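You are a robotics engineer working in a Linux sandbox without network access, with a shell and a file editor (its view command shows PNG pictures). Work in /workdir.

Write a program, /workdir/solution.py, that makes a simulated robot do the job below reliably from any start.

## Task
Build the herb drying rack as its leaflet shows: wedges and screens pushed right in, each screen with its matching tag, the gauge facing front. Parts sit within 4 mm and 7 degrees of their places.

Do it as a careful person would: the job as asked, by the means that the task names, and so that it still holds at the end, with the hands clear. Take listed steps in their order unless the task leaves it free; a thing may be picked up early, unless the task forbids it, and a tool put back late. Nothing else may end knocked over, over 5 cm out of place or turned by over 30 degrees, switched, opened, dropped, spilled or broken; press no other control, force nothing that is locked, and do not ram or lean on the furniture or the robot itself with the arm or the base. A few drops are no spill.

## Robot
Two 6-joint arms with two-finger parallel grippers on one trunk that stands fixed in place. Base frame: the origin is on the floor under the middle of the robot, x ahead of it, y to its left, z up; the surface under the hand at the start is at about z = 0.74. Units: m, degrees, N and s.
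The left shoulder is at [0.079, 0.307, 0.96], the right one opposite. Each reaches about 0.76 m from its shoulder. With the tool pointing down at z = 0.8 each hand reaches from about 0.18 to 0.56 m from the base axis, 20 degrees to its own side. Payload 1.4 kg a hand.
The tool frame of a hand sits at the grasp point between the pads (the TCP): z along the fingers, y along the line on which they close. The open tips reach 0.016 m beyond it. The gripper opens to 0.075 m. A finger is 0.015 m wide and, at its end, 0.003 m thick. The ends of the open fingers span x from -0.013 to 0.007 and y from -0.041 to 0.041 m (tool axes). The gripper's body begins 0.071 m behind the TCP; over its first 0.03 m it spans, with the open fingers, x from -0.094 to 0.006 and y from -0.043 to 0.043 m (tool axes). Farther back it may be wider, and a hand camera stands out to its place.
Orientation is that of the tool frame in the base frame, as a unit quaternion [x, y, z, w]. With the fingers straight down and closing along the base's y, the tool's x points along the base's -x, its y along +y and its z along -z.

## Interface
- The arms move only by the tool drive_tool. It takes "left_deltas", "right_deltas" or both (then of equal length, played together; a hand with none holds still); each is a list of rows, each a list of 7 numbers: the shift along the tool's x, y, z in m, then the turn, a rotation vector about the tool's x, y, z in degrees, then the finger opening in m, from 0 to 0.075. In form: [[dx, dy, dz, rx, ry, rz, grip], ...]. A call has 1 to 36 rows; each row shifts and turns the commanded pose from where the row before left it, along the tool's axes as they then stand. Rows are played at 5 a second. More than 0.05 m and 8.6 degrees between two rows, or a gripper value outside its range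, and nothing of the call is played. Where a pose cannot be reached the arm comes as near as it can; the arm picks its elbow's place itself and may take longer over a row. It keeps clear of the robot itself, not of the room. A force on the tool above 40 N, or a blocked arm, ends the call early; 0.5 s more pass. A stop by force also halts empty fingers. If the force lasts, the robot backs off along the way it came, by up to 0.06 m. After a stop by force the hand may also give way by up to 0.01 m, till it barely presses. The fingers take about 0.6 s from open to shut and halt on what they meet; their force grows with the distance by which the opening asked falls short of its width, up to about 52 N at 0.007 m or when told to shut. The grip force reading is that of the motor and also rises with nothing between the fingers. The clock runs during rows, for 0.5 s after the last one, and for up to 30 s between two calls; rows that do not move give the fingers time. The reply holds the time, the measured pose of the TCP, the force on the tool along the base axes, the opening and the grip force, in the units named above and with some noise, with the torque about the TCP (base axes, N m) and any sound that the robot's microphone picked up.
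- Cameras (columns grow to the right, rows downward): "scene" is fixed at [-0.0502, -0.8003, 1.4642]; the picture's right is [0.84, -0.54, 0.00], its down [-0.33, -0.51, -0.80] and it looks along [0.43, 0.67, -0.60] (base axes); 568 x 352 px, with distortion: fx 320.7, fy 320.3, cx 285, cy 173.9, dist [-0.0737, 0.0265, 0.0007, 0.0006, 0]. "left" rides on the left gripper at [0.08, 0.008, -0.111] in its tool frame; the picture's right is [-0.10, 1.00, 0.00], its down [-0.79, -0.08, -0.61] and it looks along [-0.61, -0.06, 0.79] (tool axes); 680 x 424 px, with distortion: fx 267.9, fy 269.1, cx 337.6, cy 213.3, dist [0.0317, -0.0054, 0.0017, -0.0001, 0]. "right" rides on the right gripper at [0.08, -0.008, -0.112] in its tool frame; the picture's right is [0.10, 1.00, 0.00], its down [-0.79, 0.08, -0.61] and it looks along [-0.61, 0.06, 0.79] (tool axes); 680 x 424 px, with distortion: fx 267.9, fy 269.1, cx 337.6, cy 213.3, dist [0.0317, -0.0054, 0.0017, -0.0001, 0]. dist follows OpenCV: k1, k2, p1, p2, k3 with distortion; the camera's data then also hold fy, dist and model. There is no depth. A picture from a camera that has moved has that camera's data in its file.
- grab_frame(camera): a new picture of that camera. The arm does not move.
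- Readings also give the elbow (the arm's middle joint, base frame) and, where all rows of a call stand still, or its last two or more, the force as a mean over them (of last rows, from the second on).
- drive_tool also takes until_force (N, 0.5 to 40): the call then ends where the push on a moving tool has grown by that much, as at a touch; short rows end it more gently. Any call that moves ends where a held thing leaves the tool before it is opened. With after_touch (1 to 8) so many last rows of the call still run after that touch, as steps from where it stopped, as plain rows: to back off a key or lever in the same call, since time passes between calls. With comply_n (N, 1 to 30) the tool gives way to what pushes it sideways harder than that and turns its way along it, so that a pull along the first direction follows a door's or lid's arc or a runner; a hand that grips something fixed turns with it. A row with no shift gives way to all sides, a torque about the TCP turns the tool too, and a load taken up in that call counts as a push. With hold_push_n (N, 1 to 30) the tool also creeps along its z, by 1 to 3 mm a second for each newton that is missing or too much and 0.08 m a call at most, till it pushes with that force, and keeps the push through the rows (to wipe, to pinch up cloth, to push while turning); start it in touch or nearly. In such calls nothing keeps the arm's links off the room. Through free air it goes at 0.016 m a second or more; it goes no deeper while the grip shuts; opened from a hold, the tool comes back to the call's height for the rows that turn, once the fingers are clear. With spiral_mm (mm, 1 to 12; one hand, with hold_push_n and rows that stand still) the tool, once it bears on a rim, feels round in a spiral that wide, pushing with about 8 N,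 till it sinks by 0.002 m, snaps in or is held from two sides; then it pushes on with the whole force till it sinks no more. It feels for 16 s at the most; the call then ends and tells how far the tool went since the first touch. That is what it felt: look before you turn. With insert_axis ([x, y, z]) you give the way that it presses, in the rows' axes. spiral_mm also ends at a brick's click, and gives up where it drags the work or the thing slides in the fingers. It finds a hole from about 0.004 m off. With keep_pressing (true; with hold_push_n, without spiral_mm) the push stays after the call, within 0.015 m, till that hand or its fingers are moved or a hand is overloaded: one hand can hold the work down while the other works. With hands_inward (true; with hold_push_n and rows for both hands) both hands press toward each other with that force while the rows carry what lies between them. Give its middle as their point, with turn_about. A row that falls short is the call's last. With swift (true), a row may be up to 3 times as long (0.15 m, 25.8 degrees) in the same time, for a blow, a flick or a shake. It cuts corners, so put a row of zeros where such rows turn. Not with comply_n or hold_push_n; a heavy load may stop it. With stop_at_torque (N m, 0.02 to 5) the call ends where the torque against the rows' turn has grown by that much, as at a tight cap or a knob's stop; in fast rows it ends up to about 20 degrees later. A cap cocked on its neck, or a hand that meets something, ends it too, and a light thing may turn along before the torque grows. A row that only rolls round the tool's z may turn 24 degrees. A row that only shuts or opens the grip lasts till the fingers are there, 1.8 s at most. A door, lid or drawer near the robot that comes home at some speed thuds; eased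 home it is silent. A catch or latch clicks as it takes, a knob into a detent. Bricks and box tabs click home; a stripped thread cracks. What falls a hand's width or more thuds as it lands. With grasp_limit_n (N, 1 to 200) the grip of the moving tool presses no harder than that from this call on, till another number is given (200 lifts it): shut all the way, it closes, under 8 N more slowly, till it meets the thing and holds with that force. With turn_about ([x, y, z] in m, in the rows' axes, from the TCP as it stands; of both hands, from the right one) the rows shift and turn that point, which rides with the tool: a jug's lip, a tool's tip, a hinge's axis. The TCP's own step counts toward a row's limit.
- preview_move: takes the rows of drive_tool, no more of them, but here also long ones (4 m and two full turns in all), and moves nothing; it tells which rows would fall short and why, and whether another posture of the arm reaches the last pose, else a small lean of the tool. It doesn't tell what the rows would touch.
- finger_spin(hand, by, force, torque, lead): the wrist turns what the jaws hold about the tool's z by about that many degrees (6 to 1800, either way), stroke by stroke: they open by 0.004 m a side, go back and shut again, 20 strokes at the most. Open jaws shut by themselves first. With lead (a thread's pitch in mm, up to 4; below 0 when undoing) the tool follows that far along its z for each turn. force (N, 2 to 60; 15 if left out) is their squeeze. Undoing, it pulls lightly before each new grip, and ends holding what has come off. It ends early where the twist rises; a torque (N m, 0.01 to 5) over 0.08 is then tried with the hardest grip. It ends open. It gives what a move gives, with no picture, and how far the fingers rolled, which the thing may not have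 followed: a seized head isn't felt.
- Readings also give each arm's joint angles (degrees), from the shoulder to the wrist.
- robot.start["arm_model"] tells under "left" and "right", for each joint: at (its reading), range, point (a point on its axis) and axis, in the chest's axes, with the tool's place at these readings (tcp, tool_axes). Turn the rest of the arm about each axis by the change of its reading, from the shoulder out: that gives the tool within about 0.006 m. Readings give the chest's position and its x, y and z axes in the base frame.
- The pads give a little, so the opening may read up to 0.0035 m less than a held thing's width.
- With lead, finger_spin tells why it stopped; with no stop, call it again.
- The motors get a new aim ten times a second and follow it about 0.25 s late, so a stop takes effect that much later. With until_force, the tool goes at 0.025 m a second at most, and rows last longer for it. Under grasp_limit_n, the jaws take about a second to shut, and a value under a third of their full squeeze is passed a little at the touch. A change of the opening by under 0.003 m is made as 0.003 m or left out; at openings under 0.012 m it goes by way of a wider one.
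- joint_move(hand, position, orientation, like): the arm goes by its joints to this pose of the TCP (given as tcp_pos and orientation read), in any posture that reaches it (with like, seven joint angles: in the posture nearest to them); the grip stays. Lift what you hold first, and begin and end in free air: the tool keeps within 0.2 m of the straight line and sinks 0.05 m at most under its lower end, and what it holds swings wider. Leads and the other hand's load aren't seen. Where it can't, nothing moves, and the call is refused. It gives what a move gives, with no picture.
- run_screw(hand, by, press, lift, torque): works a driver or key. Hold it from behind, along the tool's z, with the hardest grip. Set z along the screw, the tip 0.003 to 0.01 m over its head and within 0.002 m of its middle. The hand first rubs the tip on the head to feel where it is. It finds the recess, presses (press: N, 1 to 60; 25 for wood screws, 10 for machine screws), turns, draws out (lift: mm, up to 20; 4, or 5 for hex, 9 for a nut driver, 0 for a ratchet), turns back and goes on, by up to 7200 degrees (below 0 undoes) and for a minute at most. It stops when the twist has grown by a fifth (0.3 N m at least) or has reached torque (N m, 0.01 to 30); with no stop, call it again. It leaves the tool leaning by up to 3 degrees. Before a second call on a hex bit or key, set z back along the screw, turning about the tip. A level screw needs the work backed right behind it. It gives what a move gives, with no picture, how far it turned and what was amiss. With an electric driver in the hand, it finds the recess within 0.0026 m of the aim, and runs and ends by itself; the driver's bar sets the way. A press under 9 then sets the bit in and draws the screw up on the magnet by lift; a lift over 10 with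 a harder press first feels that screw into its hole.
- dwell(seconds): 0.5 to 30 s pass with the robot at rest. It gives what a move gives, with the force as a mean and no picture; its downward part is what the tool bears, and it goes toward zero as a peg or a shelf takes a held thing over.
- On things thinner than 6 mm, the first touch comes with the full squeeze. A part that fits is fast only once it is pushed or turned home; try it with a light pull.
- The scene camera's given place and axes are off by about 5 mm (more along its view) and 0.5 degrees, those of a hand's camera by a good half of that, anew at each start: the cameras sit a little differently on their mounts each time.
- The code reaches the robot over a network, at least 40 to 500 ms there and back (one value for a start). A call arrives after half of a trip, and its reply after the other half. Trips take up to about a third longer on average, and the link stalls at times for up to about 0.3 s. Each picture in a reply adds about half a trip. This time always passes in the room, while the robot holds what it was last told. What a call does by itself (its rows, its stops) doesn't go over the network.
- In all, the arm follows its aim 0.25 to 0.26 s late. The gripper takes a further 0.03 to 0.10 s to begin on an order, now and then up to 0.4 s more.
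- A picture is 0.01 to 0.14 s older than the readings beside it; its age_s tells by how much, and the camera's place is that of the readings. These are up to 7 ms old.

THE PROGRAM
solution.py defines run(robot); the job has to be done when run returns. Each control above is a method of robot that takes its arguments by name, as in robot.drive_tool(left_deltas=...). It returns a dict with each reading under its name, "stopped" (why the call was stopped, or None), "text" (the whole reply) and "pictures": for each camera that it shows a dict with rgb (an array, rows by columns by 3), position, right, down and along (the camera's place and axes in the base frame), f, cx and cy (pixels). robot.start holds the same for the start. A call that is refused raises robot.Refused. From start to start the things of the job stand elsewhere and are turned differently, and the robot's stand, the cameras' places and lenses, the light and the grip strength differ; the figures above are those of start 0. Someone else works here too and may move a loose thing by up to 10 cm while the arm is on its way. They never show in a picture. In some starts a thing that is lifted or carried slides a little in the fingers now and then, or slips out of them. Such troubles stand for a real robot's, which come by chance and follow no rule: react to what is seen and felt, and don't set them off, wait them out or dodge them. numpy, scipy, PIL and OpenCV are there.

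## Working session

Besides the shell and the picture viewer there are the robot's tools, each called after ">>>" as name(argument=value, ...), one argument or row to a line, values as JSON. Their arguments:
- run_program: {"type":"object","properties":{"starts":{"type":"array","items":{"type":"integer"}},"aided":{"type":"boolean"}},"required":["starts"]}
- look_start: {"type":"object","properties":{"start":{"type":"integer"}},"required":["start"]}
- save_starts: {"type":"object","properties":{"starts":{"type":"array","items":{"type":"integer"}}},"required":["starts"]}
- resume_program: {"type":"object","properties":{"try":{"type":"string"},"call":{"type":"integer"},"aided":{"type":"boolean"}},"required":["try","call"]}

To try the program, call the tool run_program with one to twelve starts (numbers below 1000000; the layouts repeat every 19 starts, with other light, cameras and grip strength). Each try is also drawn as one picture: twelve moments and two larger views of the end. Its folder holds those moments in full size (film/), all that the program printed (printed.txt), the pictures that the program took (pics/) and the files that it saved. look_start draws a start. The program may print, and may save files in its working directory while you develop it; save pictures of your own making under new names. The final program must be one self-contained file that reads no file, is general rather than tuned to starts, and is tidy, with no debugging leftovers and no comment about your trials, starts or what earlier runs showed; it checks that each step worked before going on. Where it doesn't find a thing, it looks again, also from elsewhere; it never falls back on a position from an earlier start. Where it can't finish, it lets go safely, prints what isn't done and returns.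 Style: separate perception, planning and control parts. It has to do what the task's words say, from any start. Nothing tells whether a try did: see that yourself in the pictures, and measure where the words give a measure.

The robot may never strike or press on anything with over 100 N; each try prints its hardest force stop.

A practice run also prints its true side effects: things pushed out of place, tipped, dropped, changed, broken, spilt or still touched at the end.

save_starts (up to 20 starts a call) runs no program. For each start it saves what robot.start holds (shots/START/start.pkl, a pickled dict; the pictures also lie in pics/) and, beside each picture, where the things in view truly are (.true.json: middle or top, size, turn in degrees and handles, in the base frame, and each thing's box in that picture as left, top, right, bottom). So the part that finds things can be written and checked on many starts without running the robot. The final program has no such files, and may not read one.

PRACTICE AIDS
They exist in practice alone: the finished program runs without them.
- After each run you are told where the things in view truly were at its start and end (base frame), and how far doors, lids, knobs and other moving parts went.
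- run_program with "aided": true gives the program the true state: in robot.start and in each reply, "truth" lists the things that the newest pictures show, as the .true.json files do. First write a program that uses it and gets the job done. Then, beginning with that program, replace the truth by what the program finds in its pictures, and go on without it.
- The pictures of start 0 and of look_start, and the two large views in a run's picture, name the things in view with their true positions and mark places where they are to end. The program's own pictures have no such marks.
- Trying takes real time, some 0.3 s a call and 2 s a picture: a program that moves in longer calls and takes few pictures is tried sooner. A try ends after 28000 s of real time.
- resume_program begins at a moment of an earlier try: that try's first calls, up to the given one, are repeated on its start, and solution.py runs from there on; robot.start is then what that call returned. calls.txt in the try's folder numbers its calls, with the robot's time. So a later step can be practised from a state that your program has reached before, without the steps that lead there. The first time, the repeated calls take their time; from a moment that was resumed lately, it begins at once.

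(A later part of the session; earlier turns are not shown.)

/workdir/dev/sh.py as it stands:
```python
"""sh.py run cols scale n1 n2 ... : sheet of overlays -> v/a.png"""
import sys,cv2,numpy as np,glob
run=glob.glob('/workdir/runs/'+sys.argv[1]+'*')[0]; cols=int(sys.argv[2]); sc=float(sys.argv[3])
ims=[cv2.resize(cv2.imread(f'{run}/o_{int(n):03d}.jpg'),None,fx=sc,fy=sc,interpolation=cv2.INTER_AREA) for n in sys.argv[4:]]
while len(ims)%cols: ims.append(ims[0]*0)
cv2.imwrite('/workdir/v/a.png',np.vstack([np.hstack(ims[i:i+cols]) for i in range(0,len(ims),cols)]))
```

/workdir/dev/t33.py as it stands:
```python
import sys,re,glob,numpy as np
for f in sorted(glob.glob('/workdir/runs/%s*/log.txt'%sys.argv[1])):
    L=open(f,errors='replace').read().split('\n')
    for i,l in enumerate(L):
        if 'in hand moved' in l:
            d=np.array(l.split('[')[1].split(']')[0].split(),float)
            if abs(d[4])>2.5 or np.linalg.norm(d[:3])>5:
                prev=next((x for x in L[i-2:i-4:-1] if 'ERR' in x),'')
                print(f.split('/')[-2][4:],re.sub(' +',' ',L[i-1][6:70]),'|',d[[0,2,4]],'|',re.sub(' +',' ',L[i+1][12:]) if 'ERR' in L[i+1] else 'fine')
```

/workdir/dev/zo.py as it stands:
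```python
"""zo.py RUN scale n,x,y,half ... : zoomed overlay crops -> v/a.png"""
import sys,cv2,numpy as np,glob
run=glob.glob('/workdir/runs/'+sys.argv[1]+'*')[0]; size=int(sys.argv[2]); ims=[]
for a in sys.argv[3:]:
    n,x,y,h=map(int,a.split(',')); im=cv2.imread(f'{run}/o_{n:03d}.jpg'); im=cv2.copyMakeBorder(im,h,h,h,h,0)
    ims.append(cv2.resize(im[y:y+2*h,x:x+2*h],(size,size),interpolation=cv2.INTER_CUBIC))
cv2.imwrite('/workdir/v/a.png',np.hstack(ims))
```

```bash
cd /workdir; ./lb 038_start7 730 960 | cut -c1-200 | head -80
```

```text
c734 ERR gauge [ 2. -3.7 -0.2] tilt 0/0
c743 ERR gauge [ 2. -4.3 -0.8] tilt 0/0
c746 ERR gauge [10.1 0.9 4.3] tilt 1/3
c747 ERR gauge [10.1 0.7 4.2] tilt 1/3
c749 ERR gauge [ 9.9 0.4 -4.9] tilt 1/3
c763 stir err [-0.9 -0.3 4.9] rem 7.4/13 side [-0.5 -1.5 0. -0.4 -1.5 -0.1]
c765 stir err [-1. 0.3 4.5] rem 6.8/13 side [-1.1 -0.8 0. -1. -0.8 -0.1]
c767 stir err [-1.5 0.2 4.9] rem 6.2/13 side [-1.6 -0.8 0. -1.6 -0.8 -0.1]
c769 stir err [-2.3 -0.4 5.4] rem 5.9/13 side [-2.6 -1.8 0. -2.5 -1.8 -0.1]
c771 stir err [-1.3 0.8 6. ] rem 6.9/13 side [-2. -1.1 0. -2. -1.1 -0.1]
c773 stir err [-2.5 0.2 4.6] rem 5.9/13 side [-2.5 -0.9 0. -2.4 -0.9 -0.1]
c775 !!  gauge is stuck on its way in
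c779 SEATED top bar off (0.4 0.3 -0.1|0.1 0.3 0.0)
c779 plan gauge l14 c0.50 (73 7 292|-92 -65 1) > (76 6 269|-91 -64 0)
c781 ERR gauge [-0.6 0.7 -5.7] tilt 1/2
c782 ERR gauge [-0.7 -0.5 -5.7] tilt 1/2
c784 ERR gauge [1.7 7.1 0.1] tilt 2/2
c789 stir err [-1.4 -1.2 5.5] rem 15.5/13 side [-1.2 -1.8 0. -1.1 -1.8 -0.1]
c790 stir err [-0.8 -0.9 4.3] rem 14.3/13 side [-1. -1.9 0. -1. -1.9 -0.1]
c792 ERR gauge [ 9.2 15.8 26.5] tilt 1/2 top b [-1.3 3.3 -0.4] tilt 1/0
c794 ERR gauge [ 9.4 15.6 25.9] tilt 1/2
c796 ERR gauge [10.5 15.8 26.7] tilt 1/2
c798 ERR gauge [10.1 16. 26.7] tilt 1/2
c807 settle FAILED err [-1.8 -2.4 18.3] rem 37.9/13 side [-0.1 -4.6 0. 0.1 -4.6 -0.3]
c808 !!  left hand doesn't get to its place
c812 ERR top b [-1.6 4.7 0.7] tilt 0/0
c812 SEATED top bar off (-0.2 -0.4 0.6|-0.5 -0.3 -0.2)
c812 plan gauge l14 c2.00 (82 -12 276|-95 -67 3) > (82 -4 260|-90 -65 -0)
c814 ERR gauge [ 9.3 20.5 25.1] tilt 1/3 top b [-1.6 4.3 0.7] tilt 0/0
c816 ERR gauge [10.4 20.3 24.6] tilt 1/3
c818 ERR gauge [11.6 19.8 24.5] tilt 1/3 top b [-1.7 -3.4 0.2] tilt 0/0
c820 ERR gauge [11.5 5.2 5.9] tilt 2/3
c833 stir err [-0.2 -0.6 8.9] rem 18.8/13 side [ 0.3 -2.2 0. 0.3 -2.2 -0.2]
c834 stir err [-1.5 -2.2 9.1] rem 19.1/13 side [ 0.1 -2.6 0. 0.2 -2.6 -0.2]
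c836 pic 175 left UNMATCHED -0.11 sidf -0.12/0.0/206 sidf -0.39/0.1/536 topb 0.19/0.3/387 wedw -0.20/-0.7/517 chat -0.17/-0.7/111 gaug 0.42/-0.4/231
c836 ERR gauge [10.9 4.1 6.7] tilt 2/2
c837 pic 176 left UNMATCHED -0.08 sidf -0.28/0.0/220 sidf -0.05/0.1/554 topb -0.06/0.4/322 wedw -0.20/-0.7/469 gaug 0.46/-0.4/244
c837 ERR gauge [10.9 4.1 6.7] tilt 2/2
c839 ERR gauge [11.7 3.1 4.6] tilt 2/2
c854 stir err [-1.5 -1.2 7.4] rem 17.4/13 side [-0.5 -1.9 0. -0.4 -1.9 -0.1]
c855 stir err [-2.3 -1.8 7. ] rem 16.9/13 side [-1.3 -2.3 0. -1.2 -2.3 -0.1]
c857 ERR gauge [12.7 3.9 5.6] tilt 0/1 top b [-1.7 2.8 0.3] tilt 0/0
c859 ERR gauge [13.8 4. 5.3] tilt 0/1
c861 ERR gauge [15.5 3.8 5.2] tilt 0/1
c863 ERR gauge [15.2 -1.2 4.3] tilt 1/1
c875 stir err [-0.4 0.7 5.6] rem 15.7/13 side [ 0.5 -0.9 0. 0.5 -0.9 -0.1]
c876 stir err [0.5 0.3 5.9] rem 16.0/13 side [ 1.6 -1.1 0. 1.6 -1.1 -0.1]
c877 !!  gauge does not go in
c881 SEATED top bar off (0.3 -0.6 -0.1|-0.1 -0.2 -0.1)
c881 plan gauge l14 c2.50 (78 8 278|-91 -64 0) > (-39 -157 54|-39 -63 -0)
c885 ERR gauge [ 5.8 -4.7 -0.3] tilt 0/1
c892 ERR gauge [ 4.1 -3.8 -0.5] tilt 0/0
c892 plan gauge r44 c0.33 (-39 -167 40|49 -60 0) > (69 -0 247|0 -60 -0)
c925 SEATED gauge off (0.1 -0.1 0.1|-0.1 0.8 0.1)
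c925 ==== ROUND True
c928 SEATED right frame off (0.4 -0.2 0.5|-0.0 0.2 -0.1)
c930 SEATED left frame off (-0.7 0.6 0.3|-0.2 -0.2 -0.1)
c932 SEATED top bar off (0.1 -0.5 -0.3|0.0 -0.2 0.0)
c934 SEATED right wedge off (-1.2 -0.4 0.9|0.5 2.2 -1.4)
c936 SEATED left wedge off (-2.0 -0.2 0.8|1.3 0.9 -0.1)
c938 SEATED nettle screen off (-1.5 0.1 -0.1|0.4 -0.0 0.2)
c940 SEATED nettle tag off (0.0 -0.1 0.5|-0.4 1.2 0.2)
c942 SEATED calendula screen off (-0.9 -0.9 0.0|0.4 -0.2 -0.1)
c944 SEATED calendula tag off (-0.2 0.3 0.5|-1.8 0.0 0.2)
c946 SEATED lavender screen off (-1.4 1.0 0.1|0.4 -0.1 -0.1)
c948 SEATED lavender tag off (-0.3 0.5 0.3|0.4 0.8 0.2)
c952 SEATED chamomile screen off (-2.6 0.0 -0.1|-0.9 -0.1 -0.1)
c952 plan push chamomile screen l14 c0.18 (-0 0 168|-0 -75 -0) > (2 -0 169|0 -74 -0)
```

```bash
cd /workdir; grep -nE " c(73[0-9]|74[0-9]|78[0-9]|79[0-9]) " runs/038_start7/log.txt | grep -E "pic|in hand|width" | cut -c1-200; cd dev; python3 t33.py 038_start7 | tail -30
```

```text
706:  285 c734   pic 157 left OK 0.83 gaug 1.09/0.1/382
711:  285 c740     width 13.0 force 54
713:  287 c743   pic 158 left OK 0.85 worb 0.09/0.6/588 gaug 1.08/0.3/363
718:  291 c746    pic 159 left OK -0.10 sidf -0.35/0.0/203 sidf -0.24/-0.3/634 topb -0.08/0.3/413 wedw -0.11/-0.7/442 chat -0.32/-0.5/104 gaug 0.50/-0.4/247
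720:  295 c747    pic 160 left OK -0.11 sidf -0.35/0.0/199 sidf -0.22/-0.2/636 topb -0.04/0.2/400 wedw -0.21/-0.7/462 chat -0.29/-0.5/104 gaug 0.53/-0.4/249
722:  297 c749    pic 161 right OK 0.99 gaug 0.75/0.7/490
723:  297 c749        in hand moved [ 8.2  0.   3.6  0.  -1.5 -0.1]
757:  301 c781    pic 163 left OK 0.45 sidf 0.27/0.1/405 topb 0.01/0.8/164 wedw 0.23/0.1/185 gaug 0.64/-0.4/337
759:  301 c781        in hand moved [-0.1  0.3  0.   0.7 -0.1  1.1]
761:  303 c782    pic 164 left OK 0.47 sidf 0.29/0.0/424 topb -0.03/0.7/175 wedw 0.24/0.1/188 gaug 0.67/-0.4/338
763:  306 c784    pic 165 right OK 0.58 wedw -0.26/0.6/177 gaug 0.72/0.9/449
765:  306 c784        in hand moved [-1.7 -0.  -9.8  0.3 -0.6  0.1]
777:  309 c792    pic 166 left OK 0.10 sidf -0.06/-0.2/228 sidf 0.23/-0.1/533 topb -0.16/-0.3/147 wedw -0.01/-0.2/119 wedw -0.23/-0.4/262 gaug 0.45/0.5/229
779:  309 c792        in hand moved [-20.1   0.1 -14.5  -0.8   0.8   0. ]
781:  311 c794    pic 167 right OK 0.53 gaug -0.00/-0.7/355
784:  319 c796    pic 168 right OK 0.64 racb -0.14/0.1/217 sidf -0.06/0.3/297 wedw -0.01/0.2/148 gaug 0.07/-0.7/410
786:  322 c798    pic 169 right OK 0.50 gaug 0.00/-0.3/423
start7 c749 pic 161 right OK 0.99 gaug 0.75/0.7/490 | [ 8.2  3.6 -1.5] |  ERR gauge [ 9.9 0.4 -4.9] tilt 1/3
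start7 c784 LEAN 0.3 | [-1.7 -9.8 -0.6] |  ERR gauge [1.7 7.1 0.1] tilt 2/2
start7 c792 LEAN 2.0 | [-20.1 -14.5   0.8] |  ERR gauge [ 9.2 15.8 26.5] tilt 1/2 top b [-1.3 3.3 -0.4] tilt 1/0
start7 c812 LEAN 2.4 | [18.9  8.4  0.3] |  ERR top b [-1.6 4.7 0.7] tilt 0/0
start7 c814 pic 171 left OK -0.03 sidf -0.24/-0.2/247 sidf -0.16/0.0 | [-16.9 -12.    0.4] |  ERR gauge [ 9.3 20.5 25.1] tilt 1/3 top b [-1.6 4.3 0.7] tilt 0/0
start7 c820 LEAN -1.8 | [10.7 20.4 -1.7] |  ERR gauge [11.5 5.2 5.9] tilt 2/3
start7 c863 pic 181 right OK 1.04 gaug 0.77/-0.0/507 | [-1.5  5.1  0.6] |  ERR gauge [15.2 -1.2 4.3] tilt 1/1
start7 c914 pic 188 left OK 0.92 gaug 0.61/0.1/254 | [-6.3 10.5  0.6] | fine
```

```bash
cd /workdir; cat src/44_world.py
```

```text
# ==================================================================================================
# Perception: fitting the estimate to pictures
# ==================================================================================================

USUAL_BOARD = shift_mm(445, -40, 752)
BOARD_SPREAD = spread((60, 90, 1), (0.02, 0.02, 5))
SEARCH_ABOVE = 2.5          # pixels of doubt from which edges are no longer matched without a search
EDGE_SIGMAS = (2.5, 2, 1.6, 1.3, 1, 1, 0.8, 0.8)
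SURELY_THERE, LIKELY_THERE, HARDLY_THERE = 0.85, 0.6, 0.3
GOOD_FIT = 0.35
GOOD_PICTURE = 0.4
TELLING_EXTENT = 120        # pixels of edges, fewer of which can't tell one pose from another
LARGE_EXTENT = 300
FRESH_GRIP = spread((1.5, 0.5, 1.5), (0.5, 2.5, 0.5))
LIGHT_GRIP = spread((1.2, 0.5, 1.2), (0.5, 0.7, 0.5))
RACK_SHIFT = spread((8, 8, 0), (0, 0, 4))
HEAVY_SLIDE = spread((7, 0.2, 7), (0.2, 12, 0.2))
LIGHT_SLIDE = spread((7, 0.2, 7), (0.2, 0.4, 0.2))
EDGE_ON = 3 * MM            # a large face whose plane is this near to a camera matches any single line


def slide_spread(part):
    return LIGHT_SLIDE if part.shape.small else HEAVY_SLIDE


def read_tool(reply, side):
    return make_pose(reply[side + "_tcp_pos"], Rotation.from_quat(reply[side + "_orientation"]).as_matrix())


def read_joints(reply, side):
    return solve_joints(invert(ARM_ROOTS[side]) @ read_tool(reply, side))


def hand_hulls(opening):
    """The faces of convex solids that cover a hand's fingers and body."""
    fingers = [(hull + opening / 2 * Y) * (1, side, 1) for hull in FINGER_HULLS for side in (1, -1)]
    return [np.unique(ConvexHull(points).equations.round(6), axis=0) - (0, 0, 0, 0.7 * MM)
            for points in [box_corners(HAND_BODY), *fingers]]


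@dataclass
class Fit:
    """How a body's expected look agrees with a picture; extent is its visible edges in pixels."""
    edges: float
    colour: float
    extent: float

    @property
    def score(self):
        return min(self.edges + max(0.4 * self.colour, 0.25 * self.colour), 2 * self.edges)

    @staticmethod
    def joined(fits):
        extent = sum(fit.extent for fit in fits)
        edges, colour = sum(np.array([fit.edges, fit.colour]) * fit.extent for fit in fits) / max(extent, 1)
        return Fit(edges, colour, extent)


class Sight:
    """Everything that can hide something from an arm's camera, as it stands at one moment."""

    def __init__(self, world, arm):
        self.lens, self.mount = world.lenses[arm], arm.camera.value
        self.bodies = [(body.shape, invert(body.pose)) for body in world.bodies if body.known]
        other = world.other_arm(arm)
        self.own_hulls, self.other_hulls = hand_hulls(arm.opening), hand_hulls(other.opening)
        self.other_tool = other.pose
        behind_hand = (SPHERE_LINKS != 6) | (SPHERE_RADII != HAND_BODY_SPHERE)
        self.spheres = sphere_centres(other.links_at(other.joints))[behind_hand], SPHERE_RADII[behind_hand]

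    def behind_arms(self, camera, points):
        hidden = spheres_hide(camera[:3, 3], points, *self.spheres)
        for tool, hulls in ((camera @ invert(self.mount), self.own_hulls), (self.other_tool, self.other_hulls)):
            eye, local = place_of(invert(tool), camera[:3, 3]), transform(invert(tool), points)
            for planes in hulls:
                hidden |= hull_hides(eye, local, planes)
        return hidden

    def behind_bodies(self, camera, points):
        points, hidden = points + 1.5 * MM * unit(camera[:3, 3] - points), np.zeros(len(points), bool)
        for shape, back in self.bodies:
            eye, local = place_of(back, camera[:3, 3]), transform(back, points)
            near = boxes_hide(eye, local, shape.bounds) & ~hidden
            hidden[near] = boxes_hide(eye, local[near], shape.boxes)
        return hidden

    def sees(self, camera, points, free=None):
        """Which points are in view; a picture's free pixels may stand in for the arms."""
        local = transform(invert(camera), points)
        seen = self.lens.shows(local)
        if seen.any():
            seen[seen] = ~self.behind_arms(camera, points[seen]) if free is None else free.take(self.lens.cells(local[seen]))
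            seen[seen] = ~self.behind_bodies(camera, points[seen])
        return seen

    def visible(self, camera, body, samples, free=None):
        return samples[self.sees(camera, transform(body.pose, samples.lifted()), free)]

    def hidden_sketch(self, camera, body):
        return [self.behind_bodies(camera, transform(body.pose, samples.lifted())) for samples, _ in body.shape.sketch]

    def free_pixels(self, camera):
        lens = self.lens
        grid = np.stack(np.meshgrid(np.arange(1.5, lens.width, 4), np.arange(1.5, lens.height, 4)), -1)
        hidden = self.behind_arms(camera, transform(camera, lens.rays(grid).reshape(-1, 3))).reshape(grid.shape[:2])
        hidden = cv2.resize(hidden.astype(np.uint8), (lens.width, lens.height), interpolation=cv2.INTER_NEAREST)
        return lens.usable & (hidden == 0)


class World:
    """What is believed about the robot and the things, and how pictures improve that."""

    def __init__(self, start):
        self.estimate = Estimate()
        self.rng = np.random.default_rng(0)
        self.robot = self.estimate.add(Frame(None, invert(USUAL_BOARD)), np.zeros(6))
        self.estimate.loosen(self.robot, BOARD_SPREAD, np.eye(4))
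        self.arms, self.lenses = [Arm(side, self.robot) for side in SIDES], {}
        for arm in self.arms:
            data = start["pictures"][arm.side]
            axes = Rotation.from_matrix(np.column_stack([data["right"], data["down"], data["along"]])).as_matrix()
            arm.camera.value = invert(read_tool(start, arm.side)) @ make_pose(data["position"], axes)
            arm.joints = read_joints(start, arm.side)
            self.estimate.add(arm.parent, ROOT_ERROR_SPREAD)
            self.estimate.add(arm, JOINT_ERROR_SPREAD)
            self.estimate.add(arm.camera, CAMERA_ERROR_SPREAD)
            self.lenses[arm] = Lens(data)
        self.board = Body("work board", board_shape())
        self.bodies = [self.board]
        self.base = self.add(Body("rack base", base_shape(), None, BASE_PLACE), spread((0.7, 0.7, 0.1), (0, 0, 0.2)))
        self.searching = True           # whether there may be parts in places that aren't known
        self.disturbed = False          # whether the rack has been touched
        self.seats = leaflet_seats()
        self.parts = [self.add(Part(seat.kind), np.zeros(6)) for seat in self.seats]

    def add(self, body, spreads):
        self.bodies.append(body)
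        return self.estimate.add(body, spreads)

    def lose(self, part):
        """Takes a part, and all that it holds, to be no longer where it was."""
        for other in self.held_by(part):
            self.lose(other)
        if part.seat is not None:
            part.seat.part, part.seat.done = None, False
        part.value, part.lost_at = part.pose, part.centre
        part.parent, part.seat, part.known = None, None, False

    def holders_of(self, seat):
        return [holder.part for holder in seat.holders] or [self.base]

    def held_by(self, part):
        return [other for other in self.parts if other.seat is not None and part.seat in other.seat.holders]

    def other_arm(self, arm):
        return next(other for other in self.arms if other is not arm)

    def load_of(self, arm):
        return next((body for body in self.bodies if body.parent is arm), None)

    @property
    def rack(self):
        return [self.base, *(part for part in self.parts if part.seat and not part.held)]

    def sway_modes(self):
        """The groups of seated parts that lean together, each with the change of all unknowns for a radian."""
        seated = self.rack[1:]
        frames = [part for part in seated if not part.seat.holders]
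        for group in [seated] if len(seated) > len(frames) else [[frame] for frame in frames]:
            mode = np.zeros(self.estimate.size)
            for part in (part for part in group if len(part.seat.holders) != 1):
                _, y, z = part.pose[:3, 3]
                twist = (0, SWAY_PIVOT, -y, 1, 0, 0) if part in frames else (0, SWAY_PIVOT - z, 0, 0, 0, 0)
                mode[part.slot] = adjoint(invert(part.pose)) @ (twist - part.jacobian(len(mode)) @ mode)
            yield group, mode

    def doubt_seating(self, part, distance):
        """Allows for a part having moved in its seat, above all along its way."""
        self.estimate.loosen(part, distance * np.pad(np.abs(part.kind.way) + 0.1, (0, 3), constant_values=1.3), part.pose)

    def touch_rack(self):
        """Allows for the rack, and what slides in it, having been moved a little."""
        self.disturbed = True
        self.estimate.loosen(self.base, 0.05 * RACK_SHIFT, self.base.pose)
        for part in self.rack[1:]:
            self.doubt_seating(part, 0.5 * MM * part.kind.slides)
        for _, mode in self.sway_modes():
            self.estimate.covariance += (0.2 * DEG) ** 2 * np.outer(mode, mode)

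    def picture(self, arm, rgb):
        return Picture(rgb, self.lenses[arm], arm, Sight(self, arm).free_pixels(arm.camera.pose))

    def fit_of(self, picture, body, sight=None):
        sight, camera = sight or Sight(self, picture.arm), picture.pose
        edges, faces = (sight.visible(camera, body, samples, picture.free).moved(body.pose)
                        for samples in (body.shape.edges, body.shape.sketch[1][0]))
        if len(edges) < 8:
            return Fit(0.0, 0.0, 0.0)
        _, normals, _, _, along = edge_geometry(picture.lens, camera, edges)
        bins = direction_bins(normals[:, 0], normals[:, 1])
        evidence = picture.edge_evidence(bins, transform(invert(camera), edges.points), 1)
        colour = sum(picture.paint_evidence(paint, transform(invert(camera), faces.points[faces.labels == paint]), 1).sum()
                     for paint in np.unique(faces.labels))
        return Fit(evidence @ along / along.sum(), colour / max(len(faces), 5), along.sum() * body.shape.spacing)

    def _doubt(self, arm, edges, covariance):
        """By how many pixels edges may lie from where they are expected, at one standard deviation."""
        rows = edge_geometry(self.lenses[arm], arm.camera.pose, edges)[2]
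        return float(np.sqrt(np.percentile(((rows @ covariance) * rows).sum(1), 80)))

    def _search(self, picture, sight, bodies, covariance, doubt):
        """The move, in the board's frame, that best lays a rigid group of bodies on a picture."""
        picture.pose, axes = picture.arm.camera.pose, make_pose(bodies[0].centre)
        mapping = adjoint(invert(axes))
        root = np.linalg.cholesky(mapping @ covariance @ mapping.T + 1e-12 * np.eye(6))
        placed = [(body.shape, invert(axes) @ body.pose, sight.hidden_sketch(picture.pose, body)) for body in bodies]
        gain = 400 if bodies[0] is self.board else 50 / bodies[0].shape.radius

        def score(rows, sigma):
            changes = axes @ twist_pose(rows @ root.T)
            fit = sum(match_scores(shape, changes @ pose, picture, sigma, hidden) * shape.radius for shape, pose, hidden in placed)
            return gain * fit - 0.5 * (rows ** 2).sum(1)

        coarsest = max(doubt, 5) if bodies[0] is self.board else 5
        sigmas = [sigma for sigma in (16, 8, 4, 2) if sigma < coarsest for _ in range(4)]
        samples = self.rng.normal(size=(int(np.clip(500 * doubt, 2000, 8000)), 6))
        best = climb_peaks(score, samples, np.full(6, 0.8), sigmas + [2, 2], self.rng, 2 * len(sigmas) - 4)[0][0]
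        return axes @ twist_pose(root @ best) @ invert(axes)

    def _rough_fit(self, picture, sight, bodies, values, correction, forced):
        """Searches for a group of bodies, led by the first, if its place in the picture is in doubt;
        returns the new correction."""
        arm, estimate, frame = picture.arm, self.estimate, bodies[0]
        edges = [sight.visible(arm.camera.pose, body, body.shape.sketch[0][0]).moved(body.pose) for body in bodies]
        bodies, edges = [b for b, e in zip(bodies, edges) if len(e) > 15 or b is self.board], Samples.joined(edges)
        if not bodies or len(edges) < 15:
            return correction
        unknowns = slice(0, estimate.size) if frame is self.board else frame.slot
        prior = estimate.covariance[unknowns, unknowns]
        jacobian = estimate.relative_jacobian(frame, arm.camera)[:, unknowns]
        covariance = jacobian @ prior @ jacobian.T
        doubt = self._doubt(arm, edges, covariance)
        if doubt < SEARCH_ABOVE and not forced:
            return correction
        change = self._search(picture, sight, bodies, covariance * (4 if forced else 1), doubt)
        wanted, correction = invert(arm.camera.pose) @ change @ frame.pose, correction.copy()
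        for _ in range(4):
            jacobian = estimate.relative_jacobian(frame, arm.camera, frame.pose)[:, unknowns]
            missing = pose_twist(invert(frame.pose) @ arm.camera.pose @ wanted) + jacobian @ correction[unknowns]
            correction[unknowns] = prior @ jacobian.T @ np.linalg.solve(jacobian @ prior @ jacobian.T + 1e-10 * np.eye(6), missing)
            estimate.apply(values, correction)
        return correction

    def _fit_edges(self, picture, bodies, forced):
        """Moves all unknowns to where the bodies' edges lie on the picture's; returns their covariance."""
        arm, estimate = picture.arm, self.estimate
        values, correction, sight = estimate.values(), np.zeros(estimate.size), Sight(self, arm)
        for body in bodies:
            group = [b for b in bodies if not b.held] if body is self.board else [body]
            correction = self._rough_fit(picture, sight, group, values, correction, forced and body is self.board)
        for step, sigma in enumerate(EDGE_SIGMAS):
            if step % 4 == 0:
                sight = Sight(self, arm)
                seen = [(body, sight.visible(arm.camera.pose, body, body.shape.edges)) for body in bodies]
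            information, pull = np.zeros((estimate.size, estimate.size)), np.zeros(estimate.size)
            for body, edges in seen:
                if len(edges) >= 8:
                    matrix, vector = edge_equations(picture, arm.camera.pose, body, edges, sigma)
                    jacobian = estimate.relative_jacobian(body, arm.camera)
                    information += jacobian.T @ matrix @ jacobian
                    pull += jacobian.T @ vector
            covariance = estimate.narrowed(information)
            correction = covariance @ (pull + information @ correction)
            estimate.apply(values, correction)
        picture.pose = arm.camera.pose
        return covariance

    def _match(self, picture):
        """Fits the estimate to a picture.  Bodies that aren't where they were thought to be are left
        out.  Sets picture.fits, and returns whether the picture could be matched at all."""
        values, bodies = self.estimate.values(), [body for body in self.bodies if body.known]
        forced = False
        for _ in range(4):
            covariance = self._fit_edges(picture, bodies, forced)
            sight = Sight(self, picture.arm)
            fits = {body: self.fit_of(picture, body, sight) for body in bodies}
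            picture.fits.update(fits)
            matched = Fit.joined(fits.values()).edges > GOOD_PICTURE
            astray = [body for body in bodies[1:] if fits[body].extent and fits[body].score < GOOD_FIT]
            if matched and not astray:
                self.estimate.covariance = covariance
                return True
            self.estimate.apply(values, np.zeros(self.estimate.size))
            if forced and not matched and not astray:
                break
            if matched or forced:
                bodies = [body for body in bodies if body not in astray]
            forced = not matched
        picture.pose = picture.arm.camera.pose
        return False

    def _mode_scores(self, picture, group, modes):
        """Rates rows of amounts of some changes of the unknowns by how well a group of bodies then fits a picture."""
        sight = Sight(self, picture.arm)
        placed = [(body.shape, body.pose, modes @ body.jacobian(self.estimate.size).T, sight.hidden_sketch(picture.pose, body))
                  for body in group]
        return lambda rows, sigma: sum(shape.radius * match_scores(shape, twist_pose(rows @ twists) @ pose, picture, sigma, hidden)
                                       for shape, pose, twists, hidden in placed)

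    def _follow_sway(self, picture):
        """Leans the seated parts to where a picture shows them."""
        angles = np.linspace(-5, 5, 81) * DEG
        for group, mode in self.sway_modes():
            angle = angles[np.argmax(self._mode_scores(picture, group, mode[None])(angles[:, None], 2) - 0.1 * np.abs(angles))]
            self.estimate.apply(self.estimate.values(), angle * mode)
            self.estimate.covariance += (0.1 * DEG + min(abs(angle), 0.3 * DEG)) ** 2 * np.outer(mode, mode)

    def _follow_rack(self, picture):
        """Slides the base over the board to where a picture shows the rack."""
        modes = np.vstack([(np.eye(self.estimate.size)[self.base.slot] * RACK_SHIFT[:, None])[RACK_SHIFT > 0],
                           *(2 * DEG * mode for _, mode in self.sway_modes())])
        fit = self._mode_scores(picture, [body for body in self.rack if not body.shape.small], modes)
        samples = self.rng.normal(size=(6000, len(modes))) * self.rng.choice([0.3, 1], (6000, len(modes)))
        rows, _ = climb_peaks(lambda rows, sigma: fit(rows, sigma) - 0.002 * length(rows), samples, np.full(len(modes), 0.4),
                              [8, 4, 4, 4, 2, 2, 2, 2], self.rng, 8)
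        self.estimate.apply(self.estimate.values(), rows[0] @ modes)
        self.estimate.covariance += 0.1 ** 2 * modes.T @ modes

    def _drawn_value(self, picture, part):
        """A pose along its seat in which a picture shows a part, if that is clearly not its own, or None."""
        mode, shifts = np.zeros(self.estimate.size), np.arange(-25, 10, 0.5) * MM
        mode[part.slot] = np.pad(part.kind.way, (0, 3))
        group = [part, *(other for other in self.held_by(part) if not other.held)]
        shift = shifts[np.argmax(self._mode_scores(picture, group, mode[None])(shifts[:, None], 2) - 0.2 * np.abs(shifts))]
        return part.value @ make_pose(shift * part.kind.way) if abs(shift) > 1.2 * MM else None

    def _redraw(self, part, value):
        part.value = value
        self.doubt_seating(part, 1 * MM)

    def _slid_value(self, picture, part, slide):
        """A pose between the fingers that looks unlike a held part's own and explains a picture clearly better, or None."""
        def values(rows):
            return PAD @ twist_pose(rows * slide) @ invert(PAD) @ part.value

        def score(rows, sigma):
            heights = np.tile(place_of(invert(values(rows)), eye), 2) - part.shape.bounds
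            edge_on = np.exp(-(heights / EDGE_ON) ** 2).sum(1) * (not part.shape.small)
            oddness = 0.01 * length(rows) + 0.01 * np.abs((rows * slide)[:, :3] @ unit(PAD[:3, 3] - eye)) / MM + 0.5 * edge_on
            return match_scores(part.shape, part.parent.pose @ values(rows), picture, sigma) - oddness

        def pixels(value):
            return picture.lens.pixels(transform(invert(picture.arm.camera.value) @ value, part.shape.probes))

        eye = picture.arm.camera.value[:3, 3]
        samples = self.rng.normal(size=(30000, 6)) * self.rng.choice([0.3, 1], (30000, 6))
        rows, scores = climb_peaks(score, samples, np.array([0.3, 2, 0.3, 2, 0.2, 2]), [4, 2, 2, 2, 2, 2, 2], self.rng, 16)
        unlike = np.percentile(length(pixels(values(rows[0])) - pixels(part.value)), 70) > SEARCH_ABOVE
        return values(rows[0]) if unlike and scores[0] > score(np.zeros((1, 6)), 2)[0] + 0.06 else None

    def doubt_grip(self, part, seen):
        """Allows for a held part having slid: if its own hand's camera has seen it, only along that line of sight."""
        if seen:
            sight = make_pose(part.centre, aligning(Z, unit(part.centre - part.parent.camera.pose[:3, 3])))
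            self.estimate.loosen(part, spread((0, 0, 4 if part.shape.small else 1), 0), sight)
        else:
            self.estimate.loosen(part, 0.7 * slide_spread(part), part.parent.pose @ PAD)

    def _reconsider(self, picture, belief, change, bodies, least):
        """Matches a picture anew after a change to the belief before it, and keeps that if some bodies fit clearly better."""
        former = self.estimate.belief(), picture.matched, dict(picture.fits)
        self.estimate.restore(belief)
        picture.pose = picture.arm.camera.pose
        change()
        changed = self.estimate.belief()
        picture.matched = self._match(picture)
        before, after = (Fit.joined([fits[body] for body in bodies]).score for fits in (former[2], picture.fits))
        if after > max(before + 0.05, least):
            return changed
        self.estimate.restore(former[0])
        picture.pose, picture.matched, picture.fits = picture.arm.camera.pose, *former[1:]
        return belief

    def fuse(self, picture):
        """Improves the estimate with a new picture, which may show that a part has slid in its seat or in
        the fingers, or that the rack has moved."""
        def fits_badly(body):
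            return picture.fits[body].extent > LARGE_EXTENT and not (picture.matched and picture.fits[body].score > LIKELY_THERE)

        self._follow_sway(picture)
        belief, held = self.estimate.belief(), self.load_of(picture.arm)
        picture.matched = self._match(picture)
        for part in self.rack[1:]:
            value = self._drawn_value(picture, part) if picture.matched and part.kind.slides and fits_badly(part) else None
            if value is not None:
                belief = self._reconsider(picture, belief, partial(self._redraw, part, value), [part], GOOD_PICTURE)
        if self.disturbed and any(map(fits_badly, self.rack)):
            belief = self._reconsider(picture, belief, partial(self._follow_rack, picture), list(picture.fits), 0.0)
        if held is not None and held.seat is None and not 0 < picture.fits[held].extent < TELLING_EXTENT:
            turned = not held.shape.small and picture.fits[held].edges < LIKELY_THERE
            value = self._slid_value(picture, held, HEAVY_SLIDE if turned else LIGHT_SLIDE)
            if value is not None:
                regrip = partial(self.estimate.reset, held, held.parent, value, FRESH_GRIP if turned else LIGHT_GRIP, held.parent.pose @ PAD)
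                self._reconsider(picture, belief, regrip, [held], LIKELY_THERE)

    def lay_on(self, pictures, part, pose, spreads):
        """Takes a part to lie near a pose, fits it to earlier pictures, and returns how well they show it."""
        axes, row, information = make_pose(place_of(pose, part.shape.centre)), np.zeros(6), np.eye(6)
        root = adjoint(axes) * spreads
        part.parent, part.value, part.known = None, pose, True
        sight = Sight(self, self.arms[0])
        seen = [(picture, sight.visible(picture.pose, part, part.shape.edges, picture.free)) for picture in pictures]
        for sigma in EDGE_SIGMAS:
            information, pull = np.eye(6), -row
            for picture, edges in seen:
                if len(edges) >= 8:
                    matrix, vector = edge_equations(picture, picture.pose, part, edges, sigma)
                    information, pull = information + root.T @ matrix @ root, pull + root.T @ vector
            row = row + np.linalg.solve(information, pull)
            part.value = axes @ twist_pose(spreads * row) @ invert(axes) @ pose
        self.estimate.reset(part, None, part.value, spreads * np.minimum(0.3 + 2 * np.sqrt(np.diag(np.linalg.inv(information))), 1), axes)
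        sight = Sight(self, self.arms[0])
        return Fit.joined([self.fit_of(picture, part, sight) for picture in pictures])
```

```bash
cd /workdir; python3 dev/sh.py 038_start7 3 0.9 158 159 161 165 166 171; ls runs/038_start7/bad*
```

```text
runs/038_start7/bad_039.pkl
runs/038_start7/bad_108.pkl
runs/038_start7/bad_109.pkl
runs/038_start7/bad_159.pkl
runs/038_start7/bad_161.pkl
runs/038_start7/bad_165.pkl
runs/038_start7/bad_166.pkl
runs/038_start7/bad_170.pkl
runs/038_start7/bad_171.pkl
runs/038_start7/bad_174.pkl
runs/038_start7/bad_175.pkl
runs/038_start7/bad_176.pkl
runs/038_start7/bad_181.pkl
runs/038_start7/bad_188.pkl
```

View /workdir/v/a.png

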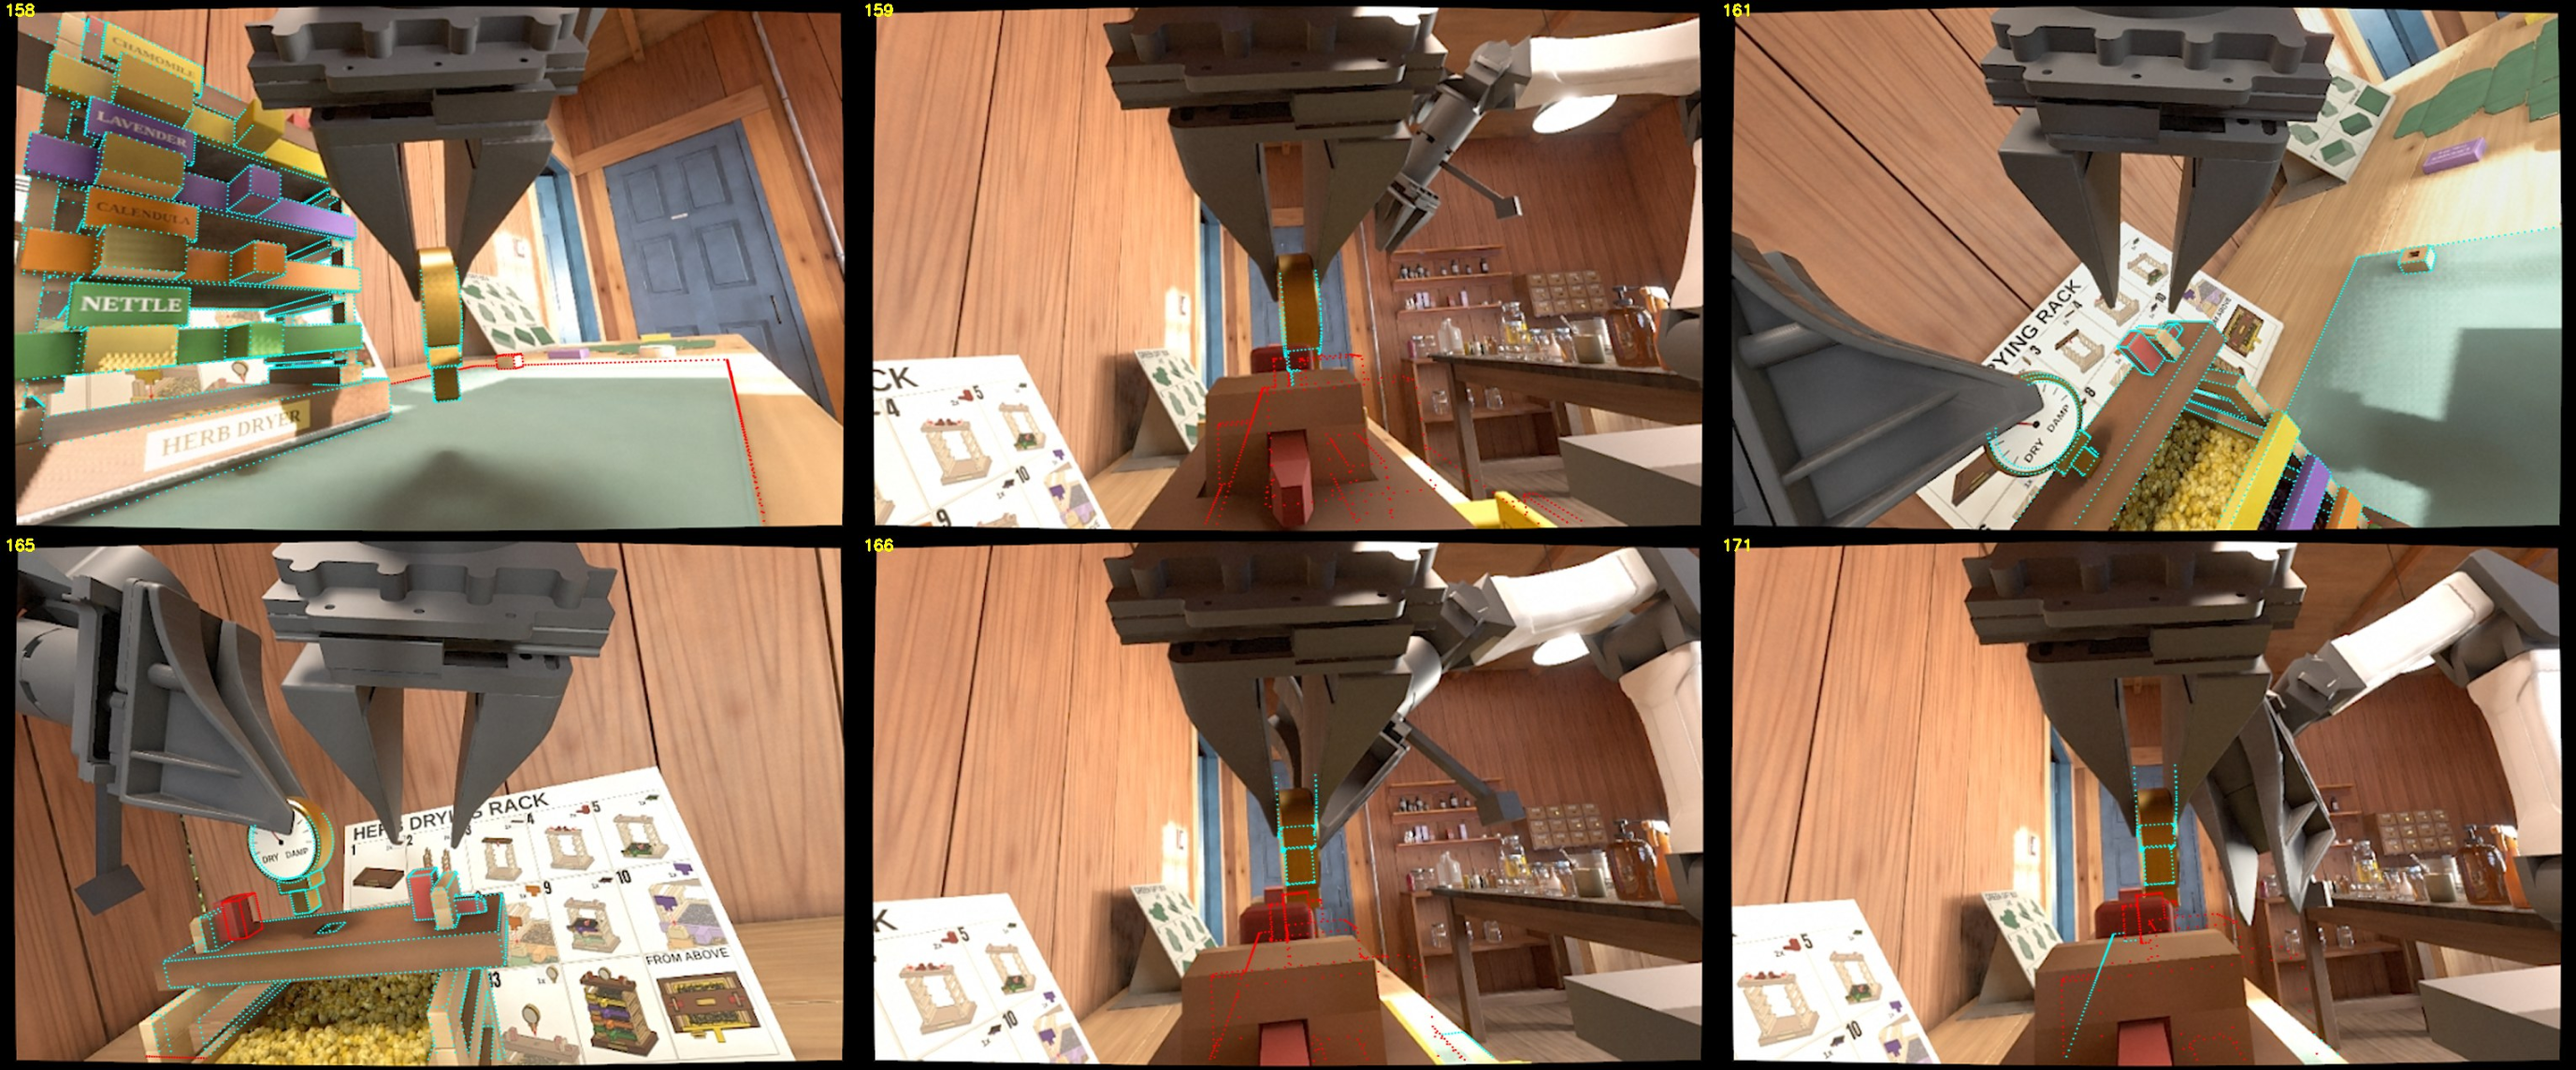

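```bash
cd /workdir; python3 dev/zo.py 038_start7 700 161,260,340,80 165,240,270,90 181,340,212,212; sed -n 715,745p runs/038_start7/log.txt | cut -c1-180; grep -n "ERR" dev/*.py | head -5
```

```text
  287 c743  insert gauge
  287 c745     travel err [ 2.   1.1 -1.5] trim [0. 0. 0. 0. 0. 0.] f [1.0, -0.1, -0.8] 
  287 c745   observe 
  291 c746    pic 159 left OK -0.10 sidf -0.35/0.0/203 sidf -0.24/-0.3/634 topb -0.08/0.3/413 wedw -0.11/-0.7/442 chat -0.32/-0.5/104 gaug 0.50/-0.4/247
  291 c746        ERR gauge [10.1  0.9  4.3] tilt 1/3
  295 c747    pic 160 left OK -0.11 sidf -0.35/0.0/199 sidf -0.22/-0.2/636 topb -0.04/0.2/400 wedw -0.21/-0.7/462 chat -0.29/-0.5/104 gaug 0.53/-0.4/249
  295 c747        ERR gauge [10.1  0.7  4.2] tilt 1/3
  297 c749    pic 161 right OK 0.99 gaug 0.75/0.7/490
  297 c749        in hand moved [ 8.2  0.   3.6  0.  -1.5 -0.1]
  297 c749        ERR gauge [ 9.9  0.4 -4.9] tilt 1/3
  297 c749   seek 
  297 c751      settle err [ 0.1  0.1 -1.7] trim [-0.2  0.5 -0.7  0.6 -0.   0.1] f [-7.6, 4.3, -3.2] rem 18.5/13 side [-0.3  0.4 -0.  -0.3  0.4  0. ]
  297 c760      settle err [-0.4 -0.1 -1.8] trim [-0.  -0.3  0.3 -0.4  0.1 -0.2] f [-7.3, 4.3, -4.4] rem 13.7/13 side [-0.1  0.5 -0.  -0.1  0.5 -0. ]
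  297 c761      glide err [-1.6 -1.2 -1.3] trim [-0.  -0.3  0.3 -0.4  0.1 -0.2] f [7.4, -4.3, 3.7] rem 8.7/13 side [-0.8  0.  -0.  -0.8  0.   0. ]
  297 c761    -> True
  297 c761   advance 
  297 c762      glide err [-1.6 -1.5  7.6] trim [-0.  -0.3  0.3 -0.4  0.1 -0.2] f [4.4, -3.1, 4.3] rem 7.6/13 side [-0.9 -2.6  0.  -0.9 -2.6 -0.2]
  297 c763      stir err [-0.9 -0.3  4.9] trim [-0.  -0.3  0.3 -0.4  0.1 -0.2] f [-1.5, 0.5, -1.0] rem 7.4/13 side [-0.5 -1.5  0.  -0.4 -1.5 -0.1]
  297 c764      glide err [-0.9 -0.4  7.3] trim [-0.  -0.3  0.3 -0.4  0.1 -0.2] f [2.6, -0.9, 2.8] rem 7.3/13 side [-0.7 -1.6  0.  -0.6 -1.6 -0.1]
  297 c765      stir err [-1.   0.3  4.5] trim [-0.  -0.3  0.3 -0.4  0.1 -0.2] f [-1.7, 1.1, 0.0] rem 6.8/13 side [-1.1 -0.8  0.  -1.  -0.8 -0.1]
  297 c766      glide err [-2.2 -0.6  6.3] trim [-0.  -0.3  0.3 -0.4  0.1 -0.2] f [3.0, -1.3, 3.0] rem 6.3/13 side [-1.6 -0.9  0.  -1.5 -0.9 -0.1]
  297 c767      stir err [-1.5  0.2  4.9] trim [-0.  -0.3  0.3 -0.4  0.1 -0.2] f [-3.4, 1.5, 1.2] rem 6.2/13 side [-1.6 -0.8  0.  -1.6 -0.8 -0.1]
  297 c768      glide err [-3.3 -1.   5.4] trim [-0.  -0.3  0.3 -0.4  0.1 -0.2] f [-7.8, 3.9, 0.8] rem 5.4/13 side [-2.3 -1.   0.  -2.2 -1.  -0.1]
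  297 c769      stir err [-2.3 -0.4  5.4] trim [-0.  -0.3  0.3 -0.4  0.1 -0.2] f [-2.4, 0.4, 1.8] rem 5.9/13 side [-2.6 -1.8  0.  -2.5 -1.8 -0.1]
  297 c770      glide err [-2.7 -0.7  5.8] trim [-0.  -0.3  0.3 -0.4  0.1 -0.2] f [-1.8, 1.1, 3.4] rem 5.8/13 side [-2.2 -1.5  0.  -2.2 -1.5 -0.1]
  297 c771      stir err [-1.3  0.8  6. ] trim [-0.  -0.3  0.3 -0.4  0.1 -0.2] f [6.7, -4.7, 5.6] rem 6.9/13 side [-2.  -1.1  0.  -2.  -1.1 -0.1]
  297 c772      glide err [-1.9  0.1  6. ] trim [-0.  -0.3  0.3 -0.4  0.1 -0.2] f [-3.0, 1.6, 2.0] rem 6.1/13 side [-2.1 -1.4  0.  -2.  -1.4 -0.1]
  297 c773      stir err [-2.5  0.2  4.6] trim [-0.  -0.3  0.3 -0.4  0.1 -0.2] f [-4.7, 1.6, 1.3] rem 5.9/13 side [-2.5 -0.9  0.  -2.4 -0.9 -0.1]
  297 c774      glide err [-2.8 -0.5  6. ] trim [-0.  -0.3  0.3 -0.4  0.1 -0.2] f [-1.3, 0.5, 2.7] rem 6.1/13 side [-1.9 -0.8  0.  -1.8 -0.8 -0.1]
  297 c774   back_out 
  297 c775      settle err [-0.2  1.9  0. ] trim [-0.  -0.3  0.3 -0.4  0.1 -0.2] f [-9.4, 5.5, -5.1] rem 20.0/13 side [-2.8  0.8  0.  -2.8  0.8 -0.1]
dev/hooks.py:71:    if out: _log('    ERR',*out)
dev/lay.py:11:        for a in w.arms: a.value=a.value+JOINT_ERROR_SPREAD*rng.normal(size=24)
dev/sol.py:635:JOINT_ERROR_USUAL = np.array([[0, 0, 0, 0, 0, 0], [0, 0.05, 0.01, 0.36, 0.6, 0.3],
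dev/sol.py:637:JOINT_ERROR_SPREAD = np.array([[0.5, 0.6, 0.6, 1.8, 1.8, 1.8], [0, 0.04, 0.04, 0.15, 0.25, 0.3],
dev/sol.py:639:ROOT_ERROR_USUAL = twist_pose([0, 0, -1.3 * MM, 0, -1.05 * DEG, 0])
```

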